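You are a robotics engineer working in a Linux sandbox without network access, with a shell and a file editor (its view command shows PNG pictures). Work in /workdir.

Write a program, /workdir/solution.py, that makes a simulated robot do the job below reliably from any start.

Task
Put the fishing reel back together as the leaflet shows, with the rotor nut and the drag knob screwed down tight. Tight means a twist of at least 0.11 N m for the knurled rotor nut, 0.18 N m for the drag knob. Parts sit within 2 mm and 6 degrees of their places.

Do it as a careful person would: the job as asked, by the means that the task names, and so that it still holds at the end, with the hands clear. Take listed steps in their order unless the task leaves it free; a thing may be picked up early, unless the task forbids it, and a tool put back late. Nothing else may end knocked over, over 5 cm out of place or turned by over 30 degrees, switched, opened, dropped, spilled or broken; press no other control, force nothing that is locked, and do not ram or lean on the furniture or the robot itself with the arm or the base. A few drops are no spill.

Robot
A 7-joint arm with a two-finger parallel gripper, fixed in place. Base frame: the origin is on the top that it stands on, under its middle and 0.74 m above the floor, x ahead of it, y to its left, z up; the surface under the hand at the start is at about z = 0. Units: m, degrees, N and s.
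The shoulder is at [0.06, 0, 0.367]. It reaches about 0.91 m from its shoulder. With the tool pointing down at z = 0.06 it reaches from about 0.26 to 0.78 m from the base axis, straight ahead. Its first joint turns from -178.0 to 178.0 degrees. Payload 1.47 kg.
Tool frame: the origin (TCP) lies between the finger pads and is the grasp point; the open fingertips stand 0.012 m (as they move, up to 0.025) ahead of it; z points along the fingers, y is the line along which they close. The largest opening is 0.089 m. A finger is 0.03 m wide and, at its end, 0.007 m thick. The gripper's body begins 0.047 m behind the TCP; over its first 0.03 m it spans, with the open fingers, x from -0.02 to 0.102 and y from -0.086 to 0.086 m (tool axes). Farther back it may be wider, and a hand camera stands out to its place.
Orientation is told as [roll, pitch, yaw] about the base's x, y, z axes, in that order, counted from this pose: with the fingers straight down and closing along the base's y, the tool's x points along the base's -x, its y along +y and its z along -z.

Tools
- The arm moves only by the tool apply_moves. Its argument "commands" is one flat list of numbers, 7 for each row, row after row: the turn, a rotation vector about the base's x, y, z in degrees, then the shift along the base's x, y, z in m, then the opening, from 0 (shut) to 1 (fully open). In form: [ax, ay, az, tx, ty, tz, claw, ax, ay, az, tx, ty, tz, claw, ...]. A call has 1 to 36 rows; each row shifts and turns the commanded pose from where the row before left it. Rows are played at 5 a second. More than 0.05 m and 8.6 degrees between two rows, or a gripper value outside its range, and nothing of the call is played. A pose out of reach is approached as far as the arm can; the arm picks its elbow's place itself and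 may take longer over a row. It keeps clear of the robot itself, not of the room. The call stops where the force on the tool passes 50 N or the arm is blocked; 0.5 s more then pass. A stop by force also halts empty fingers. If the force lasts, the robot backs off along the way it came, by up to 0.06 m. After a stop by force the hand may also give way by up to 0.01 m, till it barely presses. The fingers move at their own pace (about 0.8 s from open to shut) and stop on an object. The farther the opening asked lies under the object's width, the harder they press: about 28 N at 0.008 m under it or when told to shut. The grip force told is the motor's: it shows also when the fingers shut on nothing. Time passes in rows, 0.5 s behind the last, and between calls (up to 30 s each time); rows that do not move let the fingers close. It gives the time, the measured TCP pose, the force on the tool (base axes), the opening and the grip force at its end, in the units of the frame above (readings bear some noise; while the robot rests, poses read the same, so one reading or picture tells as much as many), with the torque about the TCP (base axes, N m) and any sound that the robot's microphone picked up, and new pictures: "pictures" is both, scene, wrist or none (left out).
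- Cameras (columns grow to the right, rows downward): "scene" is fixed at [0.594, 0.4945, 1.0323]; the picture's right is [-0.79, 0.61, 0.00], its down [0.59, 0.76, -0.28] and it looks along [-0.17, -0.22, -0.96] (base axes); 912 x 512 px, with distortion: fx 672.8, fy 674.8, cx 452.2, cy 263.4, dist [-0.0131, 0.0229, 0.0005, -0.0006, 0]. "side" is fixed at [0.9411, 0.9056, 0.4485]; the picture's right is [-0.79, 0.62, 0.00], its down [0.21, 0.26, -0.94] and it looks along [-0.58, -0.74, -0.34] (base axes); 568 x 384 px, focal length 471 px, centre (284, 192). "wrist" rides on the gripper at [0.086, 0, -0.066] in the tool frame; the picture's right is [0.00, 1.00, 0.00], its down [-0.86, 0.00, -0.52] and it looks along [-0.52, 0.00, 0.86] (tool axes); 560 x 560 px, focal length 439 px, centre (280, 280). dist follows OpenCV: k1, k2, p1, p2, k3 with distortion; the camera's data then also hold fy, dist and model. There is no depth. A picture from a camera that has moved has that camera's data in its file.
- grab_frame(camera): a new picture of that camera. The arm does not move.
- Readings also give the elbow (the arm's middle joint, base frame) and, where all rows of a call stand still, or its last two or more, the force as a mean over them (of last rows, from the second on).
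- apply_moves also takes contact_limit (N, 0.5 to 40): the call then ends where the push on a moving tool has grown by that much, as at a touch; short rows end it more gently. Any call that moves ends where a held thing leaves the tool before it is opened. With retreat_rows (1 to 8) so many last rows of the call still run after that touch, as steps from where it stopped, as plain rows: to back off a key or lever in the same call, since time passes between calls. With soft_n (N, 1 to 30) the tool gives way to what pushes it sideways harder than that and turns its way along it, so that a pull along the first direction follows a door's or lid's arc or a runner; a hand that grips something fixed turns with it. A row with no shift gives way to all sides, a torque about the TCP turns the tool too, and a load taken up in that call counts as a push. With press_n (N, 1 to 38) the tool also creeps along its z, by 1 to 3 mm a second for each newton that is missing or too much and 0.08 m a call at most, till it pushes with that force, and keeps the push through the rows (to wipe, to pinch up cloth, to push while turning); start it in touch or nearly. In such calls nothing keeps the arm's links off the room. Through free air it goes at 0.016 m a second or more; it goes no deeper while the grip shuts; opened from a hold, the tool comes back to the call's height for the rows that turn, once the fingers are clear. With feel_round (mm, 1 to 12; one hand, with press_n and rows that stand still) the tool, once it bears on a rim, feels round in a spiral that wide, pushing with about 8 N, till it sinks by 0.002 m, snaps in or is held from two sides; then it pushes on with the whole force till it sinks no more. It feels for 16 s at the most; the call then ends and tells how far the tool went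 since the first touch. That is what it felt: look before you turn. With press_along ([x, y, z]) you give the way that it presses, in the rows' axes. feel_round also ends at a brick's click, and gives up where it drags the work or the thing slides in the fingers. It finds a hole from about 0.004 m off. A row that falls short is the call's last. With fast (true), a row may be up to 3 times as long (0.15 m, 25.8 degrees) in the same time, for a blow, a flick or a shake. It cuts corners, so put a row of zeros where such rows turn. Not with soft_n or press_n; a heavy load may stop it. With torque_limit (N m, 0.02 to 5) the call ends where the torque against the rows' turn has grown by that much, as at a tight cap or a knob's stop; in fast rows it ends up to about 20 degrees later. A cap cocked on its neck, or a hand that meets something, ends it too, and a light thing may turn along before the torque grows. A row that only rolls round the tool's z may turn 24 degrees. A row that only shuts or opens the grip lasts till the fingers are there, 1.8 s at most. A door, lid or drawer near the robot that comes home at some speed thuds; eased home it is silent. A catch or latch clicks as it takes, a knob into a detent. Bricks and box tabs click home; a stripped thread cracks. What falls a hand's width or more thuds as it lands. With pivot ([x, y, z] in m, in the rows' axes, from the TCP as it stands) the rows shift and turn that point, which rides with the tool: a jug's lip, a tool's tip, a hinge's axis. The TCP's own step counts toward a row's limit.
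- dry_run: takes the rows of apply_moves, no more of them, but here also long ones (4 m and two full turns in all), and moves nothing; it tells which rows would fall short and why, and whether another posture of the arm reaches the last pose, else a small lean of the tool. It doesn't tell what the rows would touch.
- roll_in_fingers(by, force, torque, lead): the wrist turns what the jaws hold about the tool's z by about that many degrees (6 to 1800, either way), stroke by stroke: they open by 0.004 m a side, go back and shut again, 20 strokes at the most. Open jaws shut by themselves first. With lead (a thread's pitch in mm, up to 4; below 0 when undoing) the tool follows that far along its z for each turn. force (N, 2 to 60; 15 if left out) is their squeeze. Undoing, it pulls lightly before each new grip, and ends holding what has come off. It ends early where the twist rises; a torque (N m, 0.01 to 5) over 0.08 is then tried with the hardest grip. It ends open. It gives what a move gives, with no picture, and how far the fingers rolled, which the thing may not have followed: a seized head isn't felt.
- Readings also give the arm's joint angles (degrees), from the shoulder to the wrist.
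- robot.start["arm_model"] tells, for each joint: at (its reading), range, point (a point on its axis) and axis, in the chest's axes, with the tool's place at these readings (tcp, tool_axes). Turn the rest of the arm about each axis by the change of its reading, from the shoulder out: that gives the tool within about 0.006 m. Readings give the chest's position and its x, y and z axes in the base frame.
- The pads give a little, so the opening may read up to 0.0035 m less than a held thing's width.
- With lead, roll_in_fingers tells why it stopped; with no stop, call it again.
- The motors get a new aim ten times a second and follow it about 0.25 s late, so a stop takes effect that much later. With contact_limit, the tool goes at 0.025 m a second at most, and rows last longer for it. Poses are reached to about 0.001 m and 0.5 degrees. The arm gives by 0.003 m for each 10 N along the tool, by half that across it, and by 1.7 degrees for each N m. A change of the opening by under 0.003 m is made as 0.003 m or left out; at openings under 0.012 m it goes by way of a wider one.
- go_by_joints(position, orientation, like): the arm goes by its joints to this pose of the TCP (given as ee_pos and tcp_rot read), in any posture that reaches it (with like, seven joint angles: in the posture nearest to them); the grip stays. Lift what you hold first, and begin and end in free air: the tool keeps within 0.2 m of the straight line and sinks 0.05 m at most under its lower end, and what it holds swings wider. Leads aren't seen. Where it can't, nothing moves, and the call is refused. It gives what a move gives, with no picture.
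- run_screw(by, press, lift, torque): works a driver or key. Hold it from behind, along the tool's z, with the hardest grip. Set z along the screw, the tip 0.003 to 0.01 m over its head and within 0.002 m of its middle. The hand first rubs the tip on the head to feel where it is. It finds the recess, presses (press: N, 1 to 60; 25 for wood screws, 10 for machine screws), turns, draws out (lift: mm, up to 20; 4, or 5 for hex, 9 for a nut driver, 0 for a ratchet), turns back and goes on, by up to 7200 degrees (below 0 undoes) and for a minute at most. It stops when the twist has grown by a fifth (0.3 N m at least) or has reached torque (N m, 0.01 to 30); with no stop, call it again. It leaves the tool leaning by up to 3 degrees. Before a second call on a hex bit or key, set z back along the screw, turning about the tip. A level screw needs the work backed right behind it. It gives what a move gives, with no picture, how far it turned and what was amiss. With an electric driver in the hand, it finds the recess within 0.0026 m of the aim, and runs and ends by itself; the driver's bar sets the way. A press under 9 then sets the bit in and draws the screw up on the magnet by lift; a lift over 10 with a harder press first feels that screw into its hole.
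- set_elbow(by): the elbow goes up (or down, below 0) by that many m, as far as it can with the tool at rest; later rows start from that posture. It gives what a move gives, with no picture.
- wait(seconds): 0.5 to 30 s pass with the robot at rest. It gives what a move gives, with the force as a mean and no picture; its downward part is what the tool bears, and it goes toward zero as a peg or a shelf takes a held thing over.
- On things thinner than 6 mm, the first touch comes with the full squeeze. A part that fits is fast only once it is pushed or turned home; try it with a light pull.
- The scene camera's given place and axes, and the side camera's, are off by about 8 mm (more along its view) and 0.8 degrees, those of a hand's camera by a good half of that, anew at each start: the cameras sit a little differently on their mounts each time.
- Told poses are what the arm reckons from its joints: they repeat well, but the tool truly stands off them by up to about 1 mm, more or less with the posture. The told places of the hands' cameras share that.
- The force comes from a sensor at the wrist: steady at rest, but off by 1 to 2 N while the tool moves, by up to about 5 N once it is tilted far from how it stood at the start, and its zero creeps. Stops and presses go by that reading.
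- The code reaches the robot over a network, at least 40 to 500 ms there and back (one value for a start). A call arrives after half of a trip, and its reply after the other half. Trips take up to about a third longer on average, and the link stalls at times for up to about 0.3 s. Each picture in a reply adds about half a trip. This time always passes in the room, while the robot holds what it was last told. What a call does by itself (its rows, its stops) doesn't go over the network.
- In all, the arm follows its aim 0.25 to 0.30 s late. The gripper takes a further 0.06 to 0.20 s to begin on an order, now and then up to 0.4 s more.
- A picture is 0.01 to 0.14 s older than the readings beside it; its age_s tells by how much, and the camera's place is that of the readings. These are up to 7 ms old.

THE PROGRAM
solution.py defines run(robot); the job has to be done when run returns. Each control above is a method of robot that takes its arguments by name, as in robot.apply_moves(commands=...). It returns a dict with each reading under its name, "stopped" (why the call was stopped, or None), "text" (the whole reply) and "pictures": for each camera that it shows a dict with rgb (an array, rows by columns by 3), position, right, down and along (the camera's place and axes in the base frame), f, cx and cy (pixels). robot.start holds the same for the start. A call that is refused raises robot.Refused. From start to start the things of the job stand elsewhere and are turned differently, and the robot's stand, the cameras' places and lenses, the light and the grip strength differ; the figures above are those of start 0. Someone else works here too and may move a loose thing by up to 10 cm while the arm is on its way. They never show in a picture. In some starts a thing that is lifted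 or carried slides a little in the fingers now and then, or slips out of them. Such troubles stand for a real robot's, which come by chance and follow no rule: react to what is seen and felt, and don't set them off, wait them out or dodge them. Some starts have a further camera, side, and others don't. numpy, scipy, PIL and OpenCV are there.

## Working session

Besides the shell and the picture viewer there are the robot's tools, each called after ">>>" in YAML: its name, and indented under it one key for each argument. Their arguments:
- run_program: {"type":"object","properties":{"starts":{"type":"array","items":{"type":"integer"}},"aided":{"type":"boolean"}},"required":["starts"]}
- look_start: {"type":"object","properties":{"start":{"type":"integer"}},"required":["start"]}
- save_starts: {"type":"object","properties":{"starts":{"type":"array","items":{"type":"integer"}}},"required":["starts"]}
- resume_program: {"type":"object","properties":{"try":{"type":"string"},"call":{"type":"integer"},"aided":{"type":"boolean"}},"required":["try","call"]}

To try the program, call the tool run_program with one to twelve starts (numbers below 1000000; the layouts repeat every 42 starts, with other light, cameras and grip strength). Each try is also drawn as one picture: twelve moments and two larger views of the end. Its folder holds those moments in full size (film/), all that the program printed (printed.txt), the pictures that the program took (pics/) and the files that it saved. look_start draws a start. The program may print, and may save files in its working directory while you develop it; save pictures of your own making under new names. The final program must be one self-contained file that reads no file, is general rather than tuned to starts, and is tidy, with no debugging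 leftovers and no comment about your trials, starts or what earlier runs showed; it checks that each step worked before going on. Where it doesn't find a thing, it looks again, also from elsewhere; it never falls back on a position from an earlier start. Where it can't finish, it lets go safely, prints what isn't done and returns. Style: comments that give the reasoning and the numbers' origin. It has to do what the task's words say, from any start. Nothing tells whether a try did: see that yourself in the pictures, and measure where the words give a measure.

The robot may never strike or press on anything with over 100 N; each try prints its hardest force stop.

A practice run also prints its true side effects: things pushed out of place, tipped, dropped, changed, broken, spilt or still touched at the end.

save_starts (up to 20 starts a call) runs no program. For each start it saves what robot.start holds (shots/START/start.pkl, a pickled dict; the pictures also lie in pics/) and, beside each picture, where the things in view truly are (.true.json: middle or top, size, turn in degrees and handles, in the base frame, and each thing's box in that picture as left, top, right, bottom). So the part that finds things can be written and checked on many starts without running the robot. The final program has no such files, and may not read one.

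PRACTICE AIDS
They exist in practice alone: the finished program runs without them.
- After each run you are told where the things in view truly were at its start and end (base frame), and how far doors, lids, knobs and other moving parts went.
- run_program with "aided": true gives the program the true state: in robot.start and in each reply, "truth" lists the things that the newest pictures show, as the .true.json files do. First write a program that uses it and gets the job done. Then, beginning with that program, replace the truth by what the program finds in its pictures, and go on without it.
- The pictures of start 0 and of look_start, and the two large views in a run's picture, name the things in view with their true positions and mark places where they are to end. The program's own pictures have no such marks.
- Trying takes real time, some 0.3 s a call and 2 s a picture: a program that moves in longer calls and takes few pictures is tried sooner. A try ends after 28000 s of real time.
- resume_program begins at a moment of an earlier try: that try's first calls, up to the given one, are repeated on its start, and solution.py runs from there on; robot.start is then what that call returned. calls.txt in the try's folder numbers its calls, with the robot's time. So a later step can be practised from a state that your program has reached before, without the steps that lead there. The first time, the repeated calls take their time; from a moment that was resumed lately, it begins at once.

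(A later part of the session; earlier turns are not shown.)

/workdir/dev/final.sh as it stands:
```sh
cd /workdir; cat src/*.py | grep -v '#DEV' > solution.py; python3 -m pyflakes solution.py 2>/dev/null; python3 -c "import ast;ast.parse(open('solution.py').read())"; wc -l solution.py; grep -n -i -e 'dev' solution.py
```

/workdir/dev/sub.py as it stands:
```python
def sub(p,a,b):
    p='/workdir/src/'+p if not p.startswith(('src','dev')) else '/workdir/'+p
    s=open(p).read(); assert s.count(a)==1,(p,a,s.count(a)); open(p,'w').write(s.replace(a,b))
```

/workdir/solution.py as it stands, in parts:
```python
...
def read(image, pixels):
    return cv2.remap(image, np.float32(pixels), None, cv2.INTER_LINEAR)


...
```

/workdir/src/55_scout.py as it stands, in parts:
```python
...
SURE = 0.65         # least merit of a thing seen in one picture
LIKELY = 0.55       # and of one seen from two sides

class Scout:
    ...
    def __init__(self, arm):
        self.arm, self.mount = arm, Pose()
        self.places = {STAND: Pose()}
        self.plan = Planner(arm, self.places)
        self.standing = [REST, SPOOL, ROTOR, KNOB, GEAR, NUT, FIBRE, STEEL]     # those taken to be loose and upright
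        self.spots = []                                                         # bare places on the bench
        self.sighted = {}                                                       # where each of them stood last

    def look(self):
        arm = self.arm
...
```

```bash
cd /workdir && awk '($1>262 && $1<290) || $1=="TEXT"' runs/061_start272/log.txt | cut -c1-700; echo; tail -75 runs/061_start270/log.txt | cut -c1-130 | awk 'NR<12 || NR%4==0 || NR>66'; sed -n 95,200p src/40_arm.py
```

```text
 262.4 LOOK 16 <517.9 -124.5 201.7 y-201.3 lean 0.2> [-18 11 3 126 -1 44 7]
 262.4 on shaft click gear [0.66 0.61 0.37 0.33 0.34] 0.7727 0.6571 <517.4 -124.1 116.5 y23.7>
 262.4 ===== spool
 262.4 plan spool <613.9 -233.5 -0.0 y-0.0> <613.9 -233.5 40.2 y-210.0 lean 0.0> 0 [-0 -0 1] True False
 267.0 LOOK 17 <614.0 -233.5 150.4 y-209.7 lean 0.0> [-22 37 -1 95 1 48 6]
 267.0 notice spool 0.8449 <614.4 -235.1 -0.0 y0.0>
 267.0 notice fibre washer 0.87 <344.9 -121.8 18.0 y17.0>
 273.4 down spool None <614.0 -235.1 40.0 y-210.2 lean 0.0> <614.4 -235.1 40.2 y-210.0 lean 0.0> [-0.3 -0.2 0.4]
 274.8 gripped 0.056 27.3 [0 -0.4 4]
 276.6 !!! TROUBLE the arm fell short <614.0 -234.6 96.1 y-210.2 lean 0.1> 0.056
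   TEXT time_s: 276.6 | ee_pos: [0.614, -0.2346, 0.0961] | tcp_rot: [0.0, -0.1, 149.8] | force: [-0.1, -0.1, -0.9] | torque: [0.01, 0.0, -0.01] | gripper_width: 0.056 | gripper_force: 26.6 | joint angles: [-21.9, 43.2, -1.2, 94.7, 1.2, 42.2, 6.5] | elbow: [0.2809, -0.0901, 0.545] | joints allow a turn about the tool's z of: [200.0, -210.0] | chest position: [0.0001, -0.0001, 0.3667] | chest axes: [[1.0, 0.0, 0.0], [0.0, 1.0, 0.0], [0.0, 0.0, 1.0]]
 284.7 set down spool <657.7 -63.3 0.1 y24.1 tilt 0.1> <659.1 -63.4 43.6 y-185.9 lean 0.1> stopped in row 15: the force on the tool changed by as much as was asked; the commanded pose now lies on the row's line, as far along as the
 289.4 hunt spool [657.7 -63.33 0.1071] 0.32

 473.5 stroke 3 0.1443 0.01 [-0.1 -2.9 0.1] [0.02 -0.01 0.01] [-8 1 -2 143 0 36 -18]
 476.0   turned 179.9 179.9 False 0.1439 0.01 [-0.5 -1 0.3] [0.09 -0.03 0.05] [-6 1 -4 143 0 36 162]
 479.8   turned -180 -180 False 0.1439 0.0474 [-0.1 -0.5 0.1] [0.07 0 0.01] [-7 1 -2 143 -0 36 -18]
 481.5 stroke 4 0.1439 0.01 [-0.2 -1.4 1.2] [0.03 -0.03 0.02] [-7 1 -2 143 -0 36 -18]
 484.2   turned 180.1 180.1 False 0.1435 0.01 [-0.2 -0.4 0.2] [0.05 -0.01 0.05] [-5 1 -4 143 0 36 162]
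 488.2   turned -180 -180 False 0.1435 0.0474 [-0.3 -0.3 -0.1] [0.06 -0.04 0.02] [-6 1 -3 143 0 36 -18]
 489.7 stroke 5 0.1435 0.01 [0.1 -2.7 -0.1] [0.05 -0.03 0.02] [-6 1 -3 143 0 36 -18]
 492.6   turned 179.7 179.7 False 0.1431 0.01 [-0.3 0.1 0] [0.05 -0.04 0] [-4 1 -5 143 0 36 161]
 496.6   turned -180 -180 False 0.1431 0.0474 [-0.4 -0.4 -0.1] [0.07 -0.04 0.02] [-6 1 -3 143 0 36 -19]
 498.4 stroke 6 0.1431 0.01 [-0.2 -0.6 -0.1] [0.07 -0.02 0.01] [-6 1 -3 143 0 36 -19]
 501.5   turned 180.8 180.8 False 0.1427 0.01 [-0.2 -0.5 0.1] [0.05 -0.03 0] [-4 1 -6 143 0 36 162]
 505.4   turned -180 -180 False 0.1427 0.0474 [-0.3 -0.2 0.1] [0.03 -0.03 0.02] [-6 1 -4 143 0 36 -18]
 515.5 stroke 8 0.1423 0.01 [-0.4 -0.3 -0.1] [0.04 -0.05 0.04] [-6 1 -4 143 0 36 -18]
 526.8   turned 180 180 False 0.1415 0.01 [-0.5 -0.3 0] [0.02 -0.02 0.05] [-3 1 -6 143 0 36 162]
 538.5   turned -180 -180 False 0.1411 0.0474 [-0.5 -0.1 0] [0.02 -0.06 0.03] [-5 1 -4 143 0 36 -18]
 549.4   turned -180 -180 False 0.1407 0.0474 [-0.3 -0.3 0] [0.04 -0.03 0.02] [-5 1 -4 143 0 36 -18]
 557.8   turned 8 8 False 0.1404 0.01 [-0.4 -0.2 0.4] [0 -0.02 0.16] [-3 1 -6 143 1 36 108]
 562.2   turned 8 8 False 0.1403 0.0104 [-0.2 -0.5 -0.1] [0.03 -0.03 0.27] [-2 1 -7 143 1 35 140]
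 569.9 stroke 13 0.1403 0.0104 [0.1 0.2 0.1] [0.02 0.04 0.13] [-5 1 -4 143 -0 35 -23]
 574.1   turned 8 8 False 0.1402 0.0107 [-0.3 -0.7 0.3] [0.07 -0.05 0.53] [-5 1 -5 143 0 35 0]
 587.0   turned 8 8 False 0.1401 0.0111 [-0.7 -0.9 0.4] [0.04 -0.03 0.58] [-4 1 -5 143 -0 35 32]
 600.0   turned 8 8 False 0.1401 0.0111 [-0.8 -0.1 0.2] [0.02 -0.08 0.61] [-4 2 -6 143 -0 36 64]
 612.7   turned 8 8 False 0.14 0.0118 [-0.3 -0.3 0.2] [0.02 -0.05 0.75] [-3 1 -6 143 0 35 96]
 625.4   turned 8 8 False 0.1399 0.0129 [0.1 -0.8 0.2] [0.04 -0.06 0.75] [-2 1 -7 143 0 35 128]
 640.6   turned 8 8 False 0.1399 0.0133 [2.5 -1.5 -0.1] [-0.06 -0.01 0.78] [-2 1 -7 143 0 35 160]
 651.2   turned 181.5 0 True 0.1399 0.01 [0.2 -0.6 0.2] [0.03 -0.03 0.24] [-5 1 -4 144 0 35 -20]
 652.4   turned 8 5.502 True 0.1398 0.0126 [-0.1 -0.8 0.5] [-0.01 -0.03 0.77] [-5 1 -4 144 -0 35 -12]
 665.0 held drag knob 0.37 0.1398
 668.5 LOOK 33 <450.7 -64.2 199.7 y-178.0 lean 0.4> [-5 -2 -5 143 -0 39 -11]
 668.5 on shaft drag knob [0.86 0.62 0.5 0.38 0.3] 0.5552 0.86 <451.7 -64.0 140.3 y-175.3>
 672.8 LOOK 34 <429.3 -60.9 249.4 y-190.5 lean 19.9> [-7 -24 -3 161 -2 22 2]
 672.8 rotor turned by 0
 674.6 END real 953.4 cpu 61.9
NoneType: None
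    def easy_yaw(self, p):
        """The yaw at which the last joint stands in the middle of its range."""
        return heading(p - self.foot) + 180.0

    def twist(self, tool):
        return wrap(yaw_of(tool) - self.easy_yaw(tool.p))

    def in_reach(self, origin, axes):
        """A quick test before posture: the sixth joint, 0.247 m behind the TCP and 0.076 m
        to its side, has to come within 0.645 m of the shoulder."""
        to_wrist = origin - 0.247 * axes[:, 2] - self.points[1] * UP - self.foot
        along = to_wrist @ axes[:, 2]
        return np.hypot(along, np.sqrt(to_wrist @ to_wrist - along ** 2) - 0.076) < 0.645

    def chain(self, joints):
        """The tool's pose, and a point on and the direction of each joint's axis."""
        link, points, axes = Pose(), [], []
        for point, axis, by in zip(self.points, self.axes, np.radians(joints - self.zero)):
            points.append(link.out(point))
            axes.append(link.R @ axis)
            R = turn(axis * by)
            link = link @ Pose(point - R @ point, R)
        return link @ self.tool, np.array(points), np.array(axes)

    def solve(self, tool, joints, free, spare):
        """Move the free joints by the least that brings the tool to a pose, as the robot itself does. None unless
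        they keep spare degrees off their ends and off the full stretch, where the fourth stands at 23."""
        for _ in range(25):
            now, points, axes = self.chain(joints)
            miss = np.r_[tool.p - now.p, 0.3 * rotvec_of(tool.R @ now.R.T)]
            if norm(miss) < 0.3 * MM:
                inside = (joints > self.limits[:, 0] + spare).all() and (joints < self.limits[:, 1] - spare).all()
                return joints if inside and joints[3] > 29 + 2 * spare else None
            slope = np.vstack([np.cross(axes, now.p - points).T, 0.3 * axes.T]) * free
            step = np.degrees(slope.T @ np.linalg.solve(slope @ slope.T + 1e-4 * np.eye(6), miss))
            joints = joints + step * min(1.0, 25 / np.abs(step).max())
        return None

    def posture(self, tool, spare=4):
        """Joint angles for a pose with the elbow up and the wrist well off a flip (the fifth at 90), or None."""
        guess = np.array([heading(tool.p - self.foot), 20, 0, 110, 0, 50, -self.twist(tool)])
        joints = self.solve(tool, guess, np.arange(7) != 2, spare)
        return joints if joints is not None and abs(joints[4]) < 80 - 3 * spare else None

    def link_balls(self, joints):
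        """The forearm and the wrist as balls."""
        points = self.chain(joints)[1]
        return np.vstack([np.linspace(points[3], points[4], 7), points[6]]), np.array([0.075] * 6 + [0.06] * 2)

    def line(self, start, goal, step, turn_step=8.0, arc=False):
        """Poses on the way to goal, straight or else on an arc round the base. The tool's tilt, and its turn about
        itself, change evenly as seen from the arm's own plane: so the last joint goes the way round that it can."""
        def attitude(tool):
            R = about_z(-self.easy_yaw(tool.p)) @ tool.R @ DOWN
            tilt = np.cross(UP, R[:, 2])
            tilt *= np.arctan2(norm(tilt), R[2, 2]) / (norm(tilt) + 1e-12)
            return np.r_[tilt, heading(turn(-tilt) @ R[:, 0])]

        def at(share):
            p = self.foot + about_z(share * sweep) @ ((1 - share) * (start.p - self.foot) + share * unswept)
            now = (1 - share) * first + share * last
            return Pose(p, about_z(self.easy_yaw(p)) @ turn(now[:3]) @ about_z(now[3]) @ DOWN)

        first, last = attitude(start), attitude(goal)
        sweep = (self.easy_yaw(goal.p) - self.easy_yaw(start.p)) * arc
        unswept, count = about_z(-sweep) @ (goal.p - self.foot), 1 + int(abs(last[3] - first[3]) // 90)
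        while True:
            poses = [at(share) for share in np.linspace(0, 1, count + 1)]
            most = max(max(np.degrees(norm(rotvec_of(b.R @ a.R.T))) / turn_step, norm(b.p - a.p) / step)
                       for a, b in zip(poses, poses[1:]))
            if most <= 1:
                return poses[1:]
            count = max(count + 1, int(count * most))

    def play(self, poses, pictures=None, **options):
        """Go through these poses, one to a row. Gives why the arm stopped early, or None."""
        for first in range(0, len(poses), 36):
            path, rows = [self.aim], []
            for pose in poses[first:first + 36]:
                # The robot rounds each row, so what is rounded off goes into the next one.
                spin = np.degrees(rotvec_of(pose.R @ path[-1].R.T)).round(2)
                shift = (pose.p - path[-1].p).round(4)
                rows.append([*spin, *shift, self.opening / FULL])
                path.append(Pose(path[-1].p + shift, turn(np.radians(spin)) @ path[-1].R))
            if pictures and first + 36 >= len(poses):
                options['pictures'] = pictures
            self.reading = self.robot.apply_moves(commands=[float(x) for row in rows for x in row], **options)
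            now, stopped, self.last_opening = self.pose, self.reading['stopped'], self.opening
            self.aim = self.reached(path, now) if stopped else path[-1]
            if norm(now.p - self.aim.p) > 3 * MM or norm(rotvec_of(now.R @ self.aim.R.T)) > 0.04:
                self.aim = now
                return stopped or 'the arm fell short'
            if stopped:
                return stopped
        return None

    @staticmethod
    def reached(path, now):
        """The point of a path where a stopped call has left the commanded pose: the one nearest to the tool."""
        def step(a, b):
            return np.r_[b.p - a.p, 0.1 * rotvec_of(b.R @ a.R.T)]

        spots = []
        for a, b in zip(path, path[1:]):
            way = step(a, b)
            way *= np.clip(step(a, now) @ way / (way @ way + 1e-12), 0, 1)
```

```bash
cd /workdir && sh dev/final.sh; python3 dev/lint.py; cmp solution.py dev/tidy_v3.py; sed -n 1,415p solution.py
```

```text
2002 solution.py
unused edges eye
unused edges eye
unused def run
unread attrs set()
0 lines over 120; max 0
"""Puts the fishing reel back together in the leaflet's order: rotor, rotor nut, click
gear, spool, fibre washer, steel washer, drag knob. Nut and knob are screwed down tight.

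The reel is found with the hand camera, which is then trued up on it. Every thing has a
small solid model that serves to find it in pictures and to plan grasps and ways round it.
Each part is measured just before it is taken, seen again in the hand over the shaft, slid
on by feel, and looked at on its seat before the next one is begun. A part that has been
moved, or has slipped out, is sought and taken again, however it lies.

Lengths are in m unless said otherwise, angles in degrees.
"""
import functools
import heapq
import itertools

import cv2
import numpy as np
from scipy import ndimage
from scipy.spatial.transform import Rotation

MM = 1e-3
UP = np.array([0.0, 0.0, 1.0])
NOTHING = np.zeros((0, 3))
CROSS = np.array([(0, 0, 0), (1, 0, 0), (-1, 0, 0), (0, 1, 0), (0, -1, 0)])     # a point and four round it


# ------------------------------------------------------------------ frames

def turn(rotvec):
    """Rotation matrix of a rotation vector in radians."""
    return cv2.Rodrigues(np.asarray(rotvec, float))[0]


def rotvec_of(R):
    return Rotation.from_matrix(R).as_rotvec()


def about_z(degrees):
    return turn(UP * np.radians(degrees))


def about_y(degrees):
    return turn([0.0, np.radians(degrees), 0.0])


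def wrap(degrees):
    return (degrees + 180.0) % 360.0 - 180.0


def heading(v):
    return float(np.degrees(np.arctan2(v[1], v[0])))


def norm(v):
    return float(np.linalg.norm(v))


class Pose:
    """A frame: its origin p and its axes, the columns of R."""

    def __init__(self, p=(0.0, 0.0, 0.0), R=None):
        self.p = np.array(p, float)
        self.R = np.eye(3) if R is None else np.array(R, float)

    def __matmul__(self, other):
        return Pose(self.out(other.p), self.R @ other.R)

    def inverse(self):
        return Pose(-self.R.T @ self.p, self.R.T)

    def out(self, local):
        return np.asarray(local) @ self.R.T + self.p

    def into(self, points):
        return (np.asarray(points) - self.p) @ self.R

    def shifted(self, by):
        return Pose(self.p + by, self.R)

    def turned(self, R, about):
        """This frame turned by R about one of its own points."""
        pivot = self.out(about)
        return Pose(pivot + R @ (self.p - pivot), R @ self.R)

    def raised(self, by):
        return self.shifted(UP * by)

    def at_height(self, z):
        return self.raised(z - self.p[2])

    @property
    def yaw(self):
        return heading(self.R[:, 0])

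    @property
    def tilt(self):
        """Angle between the frame's z and the vertical, in degrees."""
        return float(np.degrees(np.arccos(np.clip(self.R[2, 2], -1.0, 1.0))))


def upright(p, yaw=0.0):
    return Pose(p, about_z(yaw))


# ------------------------------------------------------------------ solids
# Things are modelled as a few tubes and blocks, given in mm in the thing's
# own frame. One model serves three ends: which colour a ray meets, where the
# edges lie in a picture, and how far the hand stays away.

def slab(origin, way, low, high):
    """Stretch (t0, t1) of the rays origin + t * way between two parallel planes."""
    way = np.where(np.abs(way) < 1e-9, 1e-9, way)
    a, b = (low - origin) / way, (high - origin) / way
    return np.minimum(a, b), np.maximum(a, b)


class Tube:
    """An upright cylinder, perhaps bored. sharp names its usable edges:
    t(op rim), b(ottom rim), h(ole's mouth), u(nderside's mouth), s(ides against the background)."""

    def __init__(self, diameter, z0, z1, colour, sharp='', bore=0.0, at=(0.0, 0.0)):
        self.r, self.bore = diameter * MM / 2, bore * MM / 2
        self.z0, self.z1 = z0 * MM, z1 * MM
        self.at = np.array(at, float) * MM
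        self.colour, self.sharp = colour, sharp

    def within(self, eye, ways, radius):
        o, d = eye[:2] - self.at, ways[:, :2]
        a, b = (d * d).sum(1) + 1e-12, d @ o
        square = b * b - a * (o @ o - radius ** 2)
        root = np.sqrt(np.maximum(square, 0.0))
        return np.where(square > 0, (-b - root) / a, np.inf), np.where(square > 0, (-b + root) / a, -np.inf)

    def hit(self, eye, ways):
        """Where each ray first meets the solid (inf where it misses)."""
        t0, t1 = self.within(eye, ways, self.r)
        z0, z1 = slab(eye[2], ways[:, 2], self.z0, self.z1)
        t0, t1 = np.maximum(t0, z0), np.minimum(t1, z1)
        if self.bore:
            h0, h1 = self.within(eye, ways, self.bore)
            t0 = np.where((t0 >= h0) & (t0 < h1), h1, t0)
        return np.where((t0 < t1) & (t0 > 0), t0, np.inf)

    def edges(self, eye):
        """Points on the usable edges and the edges' directions there."""
        points, ways = [NOTHING], [NOTHING]
        for key, radius, z in zip('tbhu', (self.r, self.r, self.bore, self.bore), (self.z1, self.z0) * 2):
            if key in self.sharp:
                a = np.linspace(0, 2 * np.pi, int(np.clip(4 * radius / MM, 20, 64)), endpoint=False)
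                points.append(np.c_[self.at + radius * np.c_[np.cos(a), np.sin(a)], np.full(len(a), z)])
                ways.append(np.c_[-np.sin(a), np.cos(a), 0 * a])
        if 's' in self.sharp:
            o = eye[:2] - self.at
            half = np.arccos(min(1.0, self.r / max(norm(o), 1e-9)))
            z = self.z0 + (self.z1 - self.z0) * np.linspace(0.15, 0.85, 10)
            for a in np.arctan2(o[1], o[0]) + np.array([-half, half]):
                points.append(np.c_[np.tile(self.at + self.r * np.array([np.cos(a), np.sin(a)]), (len(z), 1)), z])
                ways.append(np.tile(UP, (len(z), 1)))
        return np.vstack(points), np.vstack(ways)

    def corners(self):
        a = np.radians(np.arange(0, 360, 15))
        return np.array([(*xy, z) for xy in self.at + self.r * np.c_[np.cos(a), np.sin(a)] for z in (self.z0, self.z1)])

    def distance(self, points):
        out = np.linalg.norm(points[:, :2] - self.at, axis=1) - self.r
        over = np.maximum(self.z0 - points[:, 2], points[:, 2] - self.z1)
        return np.hypot(np.maximum(out, 0), np.maximum(over, 0)) + np.minimum(np.maximum(out, over), 0)


class Block:
    """A box along the axes of frame. sharp: t(op edges), b(ottom edges), s(ide edges)."""

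    def __init__(self, x, y, z, colour, sharp='', frame=Pose()):
        self.low, self.high = np.sort(np.array([x, y, z], float).T * MM, axis=0)
        self.colour, self.sharp, self.frame = colour, sharp, frame

    def hit(self, eye, ways):
        t0, t1 = slab(self.frame.into(eye), ways @ self.frame.R, self.low, self.high)
        t0, t1 = t0.max(1), t1.min(1)
        return np.where((t0 < t1) & (t0 > 0), t0, np.inf)

    def edges(self, eye):
        (x0, y0, z0), (x1, y1, z1) = self.low, self.high
        ring = [(x0, y0), (x1, y0), (x1, y1), (x0, y1), (x0, y0)]
        lines = [((*a, z), (*b, z)) for key, z in (('t', z1), ('b', z0)) if key in self.sharp
                 for a, b in zip(ring, ring[1:])]
        lines += [((*a, z0), (*a, z1)) for a in ring[:4] if 's' in self.sharp]
        points, ways = [NOTHING], [NOTHING]
        for a, b in np.array(lines):
            part = np.linspace(0.1, 0.9, int(np.clip(norm(b - a) / (4 * MM), 4, 24)))[:, None]
            points.append(a + part * (b - a))
            ways.append(np.tile((b - a) / norm(b - a), (len(part), 1)))
        return self.frame.out(np.vstack(points)), np.vstack(ways) @ self.frame.R.T

    def corners(self):
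        return self.frame.out(list(itertools.product(*zip(self.low, self.high))))

    def distance(self, points):
        points = self.frame.into(points)
        out = np.maximum(self.low - points, points - self.high)
        return np.linalg.norm(np.maximum(out, 0), axis=1) + np.minimum(out.max(1), 0)


class Rod:
    """A thin stick with round ends from a to b, or a ball. It has no usable edges."""

    def __init__(self, a, b, diameter, colour):
        self.a, self.span = np.array(a, float) * MM, np.subtract(b, a) * MM
        self.r, self.colour = diameter * MM / 2, colour

    def hit(self, eye, ways):
        to_a = self.a - eye
        start, span = to_a - ways * (ways @ to_a)[:, None], self.span - ways * (ways @ self.span)[:, None]
        part = np.clip(-(start * span).sum(1) / ((span * span).sum(1) + 1e-12), 0, 1)[:, None]
        depth = self.r ** 2 - ((start + part * span) ** 2).sum(1)
        t = ((to_a + part * self.span) * ways).sum(1) - np.sqrt(np.maximum(depth, 0))
        return np.where((depth > 0) & (t > 0), t, np.inf)

    def edges(self, eye):
        return NOTHING, NOTHING

    def corners(self):
        ways = (*np.eye(3), *-np.eye(3))
        return np.array([end + way * self.r for end in (self.a, self.a + self.span) for way in ways])

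    def distance(self, points):
        part = np.clip((points - self.a) @ self.span / (self.span @ self.span + 1e-12), 0, 1)
        return np.linalg.norm(points - self.a - part[:, None] * self.span, axis=1) - self.r


class Model:
    """A thing's solids, the colour that gives it away, a ball round it (its middle's
    height and its radius, mm) and the turn after which it looks the same (0: round)."""

    def __init__(self, name, colour, middle, radius, period, solids):
        self.name, self.colour, self.period, self.solids = name, colour, period, solids
        self.middle, self.radius = np.array(middle, float) * MM, radius * MM
        self.corners = np.vstack([solid.corners() for solid in solids])

    def period_at(self, pose):
        """The turn about the vertical after which it looks the same, lying like this."""
        return self.period if abs(pose.R[2, 2]) > 0.999 else 360


def first_hit(things, eye, ways):
    """How far each unit ray goes to the nearest of things, a list of (model, pose), and the colour there."""
    nearest, colour = np.full(len(ways), np.inf), np.full(len(ways), '', 'U5')
    for model, pose in things:
        to_middle = pose.out(model.middle) - eye
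        if not (np.linalg.norm(np.cross(ways, to_middle), axis=1) < model.radius).any():
            continue
        local_eye, local_ways = pose.into(eye), ways @ pose.R
        for solid in model.solids:
            t = solid.hit(local_eye, local_ways)
            colour[t < nearest] = solid.colour
            nearest = np.minimum(nearest, t)
    return nearest, colour


def gaps(things, centres, radii=0.0):
    """How far each of some balls is from things, up to 0.03 m; centres may have any shape."""
    least = np.full(np.shape(centres)[:-1], 0.03) + radii
    for model, pose in things:
        local = pose.into(centres)
        near = np.linalg.norm(local - model.middle, axis=-1) < model.radius + least
        if near.any():
            least[near] = np.minimum(least[near], np.min([s.distance(local[near]) for s in model.solids], axis=0))
    return least - radii


def gap(things, centres, radii=0.0):
    return gaps(things, centres, radii).min()


# ------------------------------------------------------------------ the things
# Sizes are measured from close pictures. A part's origin is the middle of its
# underside. The reel's is the foot of its shaft, with x pointing away from the
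# rod stub; the rotor's x points to its bail, so that, as the leaflet's view
# from above shows, its place has the reel's own heading.

REEL = Model('reel', 'blue', (-35, -10, 60), 135, 360, [
    Block((-111.2, 40.7), (-54.7, 54.7), (0, 7.3), 'plate', 'tb'),
    Block((-26, 26), (-15, 15), (34, 86), 'blue'),                # gear case
    Block((-76, -24), (-4.5, 4.5), (60, 74), 'blue'),             # leg
    Block((-76, -69), (-6.5, 6.5), (36, 98), 'blue'),             # foot
    Tube(41.9, 84, 91.7, 'blue', 't'),                            # neck, the rotor's seat
    Tube(10, 91.7, 116, 'gold', 's'),                             # threaded sleeve
    Tube(6, 116, 152.5, '', 's'),                                 # shaft
    Tube(3.4, 152.5, 154.2, '', 't'),                             # the flat of its chamfered tip
    Tube(25, 7.3, 30, 'wood', at=(-87.8, 0)),                     # rod stub
    Tube(25, 30, 126, 'black', at=(-87.8, 0)),
    Rod((0, -17, 58), (0, -33, 58), 12, 'black'),                 # crank
    Rod((0, -33, 58), (40, -46, 34), 6, ''),
    Rod((40, -64, 34), (40, -68, 34), 27, 'black')])

BAIL = [(38 * np.cos(a), 37 * np.sin(a), 37.5) for a in np.radians(np.linspace(-80, 70, 7))]
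ROTOR = Model('rotor', 'blue', (0, 0, 21), 49, 360, [
    Tube(48, 0, 12, 'blue', 'tbhu', bore=10.5),
    Block((-7.5, 7.5), (33.4, 40.3), (0, 42), 'blue', 'ts'),
    Block((-7.5, 7.5), (-40.3, -33.4), (0, 42), 'blue', 'ts'),
    Block((-7.5, 7.5), (22, 33.4), (0, 7), 'blue'),
    Block((-7.5, 7.5), (-33.4, -22), (0, 7), 'blue'),
    Rod((10, 37, 37), (12, 37, 37), 8.5, 'gold')]                 # line roller
    + [Rod(a, b, 3, '') for a, b in zip(BAIL, BAIL[1:])])

NUT = Model('rotor nut', 'gold', (0, 0, 5.5), 12.5, 0, [Tube(20.7, 0, 11, 'gold', 'tbhus', bore=10.3)])
GEAR = Model('click gear', 'white', (0, 0, 4), 12.5, 0, [Tube(21.4, 0, 8, 'white', 'tbhu', bore=6.4)])
SPOOL = Model('spool', 'gold', (0, 0, 22.5), 38, 0, [
    Tube(58, 0, 24, 'gold', 'bus', bore=53),                      # the hollow skirt
    Tube(53, 23, 24, 'gold', 'u', bore=6.8),
    Tube(52, 24, 42.5, '', bore=29.3),                            # the line, as green as the bench
    Tube(29.3, 24, 33.7, 'gold', 'h', bore=6.8),                  # floor of the recess
    Tube(30, 33.7, 42.5, 'gold', bore=29.2),
    Tube(57, 42.5, 45, 'gold', 'th', bore=29.3)])
FIBRE = Model('fibre washer', 'red', (0, 0, 1.5), 13, 0, [Tube(25, 0, 3, 'red', 'tbh', bore=7)])
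STEEL = Model('steel washer', 'steel', (0, 0, 1.5), 13, 0, [Tube(25, 0, 3, 'steel', 'tbh', bore=7)])
KNOB = Model('drag knob', 'black', (0, 0, 11), 24, 180, [
    Tube(24, 0, 7, 'black', 'bu', bore=6),
    Tube(41.7, 7, 10.5, 'black', 'tb'),
    Block((-17.5, 17.5), (-4.8, 4.8), (10.5, 22), 'black', 'ts')])

# The washers lie on the two ribs of a loose wooden rest.
REST = Model('washer rest', 'wood', (0, 0, 9), 52, 180, [
    Block((-45, 45), (-22, 22), (0, 10), 'wood', 'tbs'),
    Block((20, 32), (-20, 20), (10, 18), ''),
    Block((-32, -20), (-20, 20), (10, 18), '')])
RIBS = [Pose((x * MM, 0, 18 * MM)) for x in (26, -26)]

# The leaflet leans back from its lower edge (the origin) and faces along x. It is
# 420 mm wide; the model adds what its place may be off by.
LEAFLET = Model('leaflet', 'white', (-95, 0, 132), 270, 360, [
    Block((-325, 0), (-218, 218), (-3, 0), 'white', frame=Pose((0, 0, 2 * MM), about_y(54)))])
# The wall stands about 0.3 m behind that edge; it is given in the leaflet's frame.
WALL = Model('wall', '', (-300, 0, 400), 800, 360, [Block((-450, -250), (-600, 600), (0, 800), '')])
# Other things, such as an oil can, stand along the back of the bench. That strip, in the reel's frame, is kept out of.
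BACK = Model('back of the bench', '', (-385, 0, 100), 950, 360, [Block((-500, -270), (-900, 900), (0, 200), '')])

# The bench, and the block that the arm stands on, with its foot and its pole.
BENCH = Model('bench', 'green', (0, 0, 0), 5000, 0, [Block((-3000, 3000), (-3000, 3000), (-100, 0), 'green')])
ON_BENCH = [(BENCH, Pose())]
STAND = Model('stand', 'black', (0, 0, 100), 700, 0, [
    Block((-165, 140), (-140, 220), (66, 104), 'black'), Tube(240, 0, 66, ''), Tube(70, 104, 700, '', at=(-110, 170))])


# Besides upright, a fallen part can lie on these faces of its hull: (tilt, heading of the
# side that is down). A washer may lean on something. TWO_SIDED parts go on either way up.
LYING = {ROTOR: [(180, 0), (119, 180), (68, 0), (92, 160), (92, -160), (125, 45), (125, -45), (90, 90), (90, -90)],
         NUT: [(90, 0)], GEAR: [(90, 0)], SPOOL: [(90, 0), (180, 0)], KNOB: [(144, 90), (180, 0), (100, 0)],
         FIBRE: [(22, 0), (90, 0)], STEEL: [(22, 0), (90, 0)]}
TWO_SIDED = (NUT, GEAR, FIBRE, STEEL)
# Let go with less tilt than this, a part falls upright: some 10 degrees short of where its middle is over its edge.
RIGHTING = {ROTOR: 55, NUT: 50, GEAR: 55, SPOOL: 35, FIBRE: 70, STEEL: 70, KNOB: 70}
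# The flat tops that it can lie on: bench, plate, washer rest, its ribs, mounted rotor, mounted spool.
LEVELS = np.array([0, 7.3, 10, 18, 104, 146.3]) * MM


class Grip:
    """A way to hold a part (mm). It is width across at the height level; the fingertips go past
    there by one of bites, best first, from slack farther apart a side. The fingers close along
    the part's y, turned by one of yaws (None: any)."""

    def __init__(self, width, level, bites, slack=5, yaws=None):
        self.width, self.level, self.slack, self.yaws = width * MM, level * MM, slack * MM, yaws
        self.bites = np.array(bites) * MM


# The best grip comes first. The fingertips are chamfered by about 1.5 mm, so even
# the least bite leaves 3.5 mm of the part's side between the pads.
GRIPS = {
    ROTOR: [Grip(81.5, 32, (10, 5), 3.7, (0, 180)),                     # over both arms
            Grip(81.5, 14, (10, 5), 3.7, (0, 180)),
            Grip(48, 6, (6, 3), 5, (70, 90, 110, 250, 270, 290))],      # by the disc
    NUT: [Grip(20.5, 6.5, (4.5, 2, 0))],
    GEAR: [Grip(21, 4.75, (3.1, 1.7, 0.3))],
    SPOOL: [Grip(58, 32, (13,)), Grip(58, 16, (12, 6))],
    FIBRE: [Grip(25, 1.5, (4.5, 3.2, 2))],
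    STEEL: [Grip(25, 1.5, (4.5, 3.2, 2))],
    KNOB: [Grip(41.3, 8.75, (6.7, 4.5, 2.3)),                           # by the rim
           Grip(10, 17.5, (5, 2), 8, (0, 180)),                         # by the bar
           Grip(24, 3.5, (3, 1))],                                      # by the boss
    REST: [Grip(44, 6, (4, 2, 0), 5, (0, 180))]}


class Seat:
    """Heights of a part's underside on the shaft (mm): where it ends, where it comes to lie
    when it is put on, and under which it slides down there by itself."""

    def __init__(self, home, landing, engaged):
        self.home, self.landing, self.engaged = home * MM, landing * MM, engaged * MM


# In the order of the leaflet's steps 2 to 8.
SEATS = {ROTOR: Seat(92, 92, 100), NUT: Seat(104, 110, 114.5), GEAR: Seat(116.5, 116.5, 140),
         SPOOL: Seat(101.3, 101.3, 122), FIBRE: Seat(134.5, 134.5, 152.5), STEEL: Seat(137.5, 137.5, 152.5),
         KNOB: Seat(140.5, 145, 150.5)}
TIP = 0.1545            # height of the shaft's end
LET_GO = 3.5 * MM       # how far each finger goes back to let go


class Thread:
    """How a part is screwed down: the twist that the task asks and the one aimed at (N m), the pitch (mm), the
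    grip, an opening that clears the part however it is turned (mm), and the step of tightening (degrees)."""

    def __init__(self, tight, firm, pitch, grip, opening, nudge):
        self.tight, self.firm, self.pitch = tight, firm, pitch * MM
        self.grip, self.opening, self.nudge = grip, opening * MM, nudge


# The nut comes to a stop soon after it bears. The knob squeezes its washers for three
# quarters of a turn first, and takes about 0.4 N m by the time it is right down.
THREADS = {NUT: Thread(0.11, 0.165, 1.0, GRIPS[NUT][0], 28, 3), KNOB: Thread(0.18, 0.43, 0.8, GRIPS[KNOB][1], 47, 8)}


# ------------------------------------------------------------------ pictures
```

```bash
cd /workdir && sed -n 1,94p src/40_arm.py; sed -n 200,256p src/40_arm.py; grep -n -i -E 'start [0-9]|trial|earlier|debug|dev\b|open\(|pickle|truth|run [0-9]' solution.py
```

```text
# ------------------------------------------------------------------ the arm and its hand

FULL = 0.0889                               # widest opening
DOWN = np.diag([-1.0, 1.0, -1.0])           # the tool's axes when it reads [0, 0, 0]
LENS = np.array([0.086, 0.0, -0.066])       # the hand camera's place and line of sight in the tool's frame
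SIGHT = np.array([-0.517, 0.0, 0.856])


class Trouble(Exception):
    """A step didn't work out; the job looks again and may try once more."""


class Stuck(Trouble):
    """A trouble that another try would not mend."""


def tool_at(p, yaw, lean=0.0):
    """The tool, pointing down. The camera looks toward the heading yaw, the fingers close
    across it, and lean tips them about their closing line toward the camera's side."""
    return Pose(p, about_z(yaw) @ about_y(lean) @ DOWN)


def yaw_of(tool):
    return heading(tool.R[:, 1]) - 90.0


def link_angle(opening):
    """The fingers swing on 55 mm links. How far these lean outward, in radians."""
    return np.arcsin((0.035465 - (FULL - opening) / 2) / 0.055)


def fingertip(opening):
    """How far the fingertips stand ahead of the TCP: 12 mm when open."""
    return 0.055 * np.cos(link_angle(opening)) - 0.03004


@functools.lru_cache
def hand_balls(opening):
    """The hand as balls in the tool's frame: (centres, radii). The fingertips' corners are exact."""
    half, tip = opening / 2 / MM, fingertip(opening) / MM
    finger = [(x, half + y, tip, 0) for x in (-15.5, -8, 0, 8, 15.5) for y in (0, 7)]
    finger += [(x, half + 3.5, tip - z, 3.5) for x in (-12, -6, 0, 6, 12) for z in (4, 11, 18, 26, 35)]
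    finger += [(x, half + 10, tip - z, 4) for x in (-5, 5) for z in (15, 23, 31, 39)]
    finger += [(0, half + y, tip - z, 10) for y, z in ((8, 46), (20, 58))]
    link = Pose((0, 35, -91), turn([-link_angle(opening), 0, 0]))       # the outer link, bent like an elbow
    finger += [(*link.out((0, out, along)), 10) for out, along in ((13, 23), (22, 38), (13, 49))]
    finger += [(0, 24, -75, 28), (0, 15, -105, 36), (0, 15, -135, 38), (0, 50, -165, 18)]       # the body
    finger += [(x, y, -57, 10) for x in (-10, 8, 26) for y in (9, 27, 43)]                       # its square end
    finger += [(-10, 45, -76, 10)] + [(24, y, z, 12) for y in (11, 43) for z in (-76, -96)]
    finger += [(x, y, -87, 5) for x in (-53, -43) for y in (4.5, 13.5)] + [(-46, 7, -104, 16)]   # the box on its back
    balls = np.array(finger + [(x, -y, z, r) for x, y, z, r in finger]
                     + [(0, 0, -170, 45), (0, 0, -205, 48), (90, 0, -75, 21), (72, 0, -92, 15), (54, 0, -108, 15)])
    return balls[:, :3] * MM, balls[:, 3] * MM


def finger_screen(opening):
    """The fingers as the hand camera sees them, a little too big."""
    half, tip = opening / 2 / MM, fingertip(opening) / MM
    pad, back, knuckle = (16.5, -0.5, 9, 42, -1), (11, 7, 16, 45, 8), (10, 0, 45, 80, 38)
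    return Model('fingers', 'black', (0, 0, -20), 110, 0, [
        Block((-x, x), (side * (half + y0), side * (half + y1)), (tip - z0, tip - z1), 'black')
        for side in (-1, 1) for x, y0, y1, z0, z1 in (pad, back, knuckle)])


class Arm:
    """Moves and readings. Rows are steps from the last commanded pose, so that pose (aim) is
    kept here; stepping from the measured one would add the joints' scatter each time."""

    def __init__(self, robot):
        self.robot, self.reading = robot, robot.start
        self.aim = self.pose
        self.opening = self.last_opening = FULL     # the one that the next move asks for, and that the last one did
        chain, chest = robot.start['arm_model'], np.array(robot.start['chest position'])
        self.zero, self.limits = np.array(chain['at']), np.array(chain['range'])
        self.points, self.axes = np.array(chain['point']) + chest, np.array(chain['axis'])
        self.axes /= np.linalg.norm(self.axes, axis=1)[:, None]
        self.tool = Pose(chain['tcp'] + chest, Rotation.from_matrix(np.array(chain['tool_axes']).T).as_matrix())
        self.foot = self.points[0] * (1, 1, 0)

    @property
    def pose(self):
        R = Rotation.from_euler('xyz', self.reading['tcp_rot'], degrees=True).as_matrix()
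        return Pose(self.reading['ee_pos'], R @ DOWN)

    @property
    def width(self):
        return self.reading['gripper_width']

    @property
    def joints(self):
        return np.array(self.reading['joint angles'])

            way *= np.clip(step(a, now) @ way / (way @ way + 1e-12), 0, 1)
            spots.append(Pose(a.p + way[:3], turn(10 * way[3:]) @ a.R))
        return min(spots, key=lambda spot: norm(step(spot, now)))

    @staticmethod
    def must(stopped):
        """For moves that nothing should stop."""
        if stopped:
            raise Trouble(stopped)

    def move(self, goal, step=0.03, **options):
        return self.play(self.line(self.aim, goal, step), **options)

    def touch(self, goal, limit=3):
        """Move to a pose, or until the tool meets something. The last 8 mm, where that is
        expected, go at 0.008 m/s, since a hard thing met any faster gives a sharp knock."""
        way = goal.p - self.aim.p
        near = goal.shifted(-way * min(1.0, 8 * MM / (norm(way) + 1e-9)))
        return self.play(self.line(self.aim, near, 0.005) + self.line(near, goal, 0.00165), contact_limit=limit)

    def set_jaws(self, opening):
        self.opening = float(np.clip(opening, 0.0, FULL))
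        return self.play([self.aim] * 2)

    def by_joints(self, tool, like):
        """Go to a pose by the joints, in the posture nearest to like. Where the robot finds no way, nothing moves."""
        angles = Rotation.from_matrix(tool.R @ DOWN).as_euler('xyz', degrees=True)
        try:
            self.reading = self.robot.go_by_joints(position=tool.p.tolist(), orientation=angles.tolist(),
                                                   like=like.tolist())
        except self.robot.Refused:
            dev('by joints REFUSED', tool, np.round(like), traceback.format_exc()[-70:])  #DEV
            return
        self.aim = tool if norm(self.pose.p - tool.p) < 3 * MM else self.pose
        dev('by joints', tool, self.pose, np.round(like), np.round(self.joints), self.reading['stopped'])  #DEV

    def swing(self, goal):
        """Go to a pose by the joints, into the posture with the elbow up. An elbow that stands
        far out to the side comes up in stages, else the hand would dip on the way."""
        start, end, origin = self.joints, self.posture(goal), self.aim
        count = 0 if end is None else 1 + int(abs(start[2]) // (20 if goal is origin else 40))
        for stage in range(1, count + 1):
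            like, via = start + (end - start) * stage / count, goal
            if stage < count and goal is not origin:
                via = tool_at(origin.p + (goal.p - origin.p) * stage / count, yaw_of(self.chain(like)[0]))
            self.by_joints(via, like)

    def unflip(self):
        """Turn a wrist that has flipped over back again: its two rolling joints unwind, then it bends the
        other way. The hand swings out along the forearm and hardly sinks. No stage ends with the wrist
        straight, where the joints can't be told apart."""
        start = self.joints
        side = np.sign(start[5])
        for wrist in ((start[4] / 2, 30 * side, start[6] / 2), (0, 30 * side, 0), (0, 20, 0), (0, 60, 0)):
            like = np.r_[start[:4], wrist]
            self.by_joints(self.chain(like)[0], like)
1451:            if wide.inside(pixels).all() and wide.tint('green', pixels[None]).mean() > 0.7 and self.in_the_open(spot):
1482:    def in_the_open(self, point):
1509:            if (score > 0.3 and gap(around, middle + 0.4 * model.radius * CROSS) > 0 and self.in_the_open(middle)
1559:                 if gap(bearers, pose.out(part.corners)) < 8 * MM and self.in_the_open(pose.out(part.middle))]
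1580:        yield from ((point, 0.36) for point in along if self.in_the_open(point))
```

```bash
cd /workdir && cat > /tmp/e2.py <<'E'
exec(open('dev/sub.py').read())
sub('55_scout.py', """        self.spots = []                                                         # bare places on the bench
        self.sighted = {}                                                       # where each of them stood last
""", """        self.sighted = {}                                                       # where each of them stood last
        self.spots = []                                                         # bare places on the bench
""")
sub('55_scout.py', "# and of one seen from two sides", "# and of one seen from two sides, or again at the same place")
E
python3 /tmp/e2.py; sh dev/final.sh; python3 dev/lint.py; cp solution.py dev/tidy_v3.py; tail -12 solution.py
```

```text
2002 solution.py
unused edges eye
unused edges eye
unused def run
unread attrs set()
0 lines over 120; max 0
            self.todo.remove(part)
        self.square_rotor()
        arm.move(arm.aim.raised(0.05))


def run(robot):
    job = Job(robot)
    try:
        job.do()
    except (Trouble, robot.Refused) as trouble:
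        job.give_up()
        print(f'Stopped: {trouble}. Not done: {", ".join(part.name for part in job.todo)}.')
```

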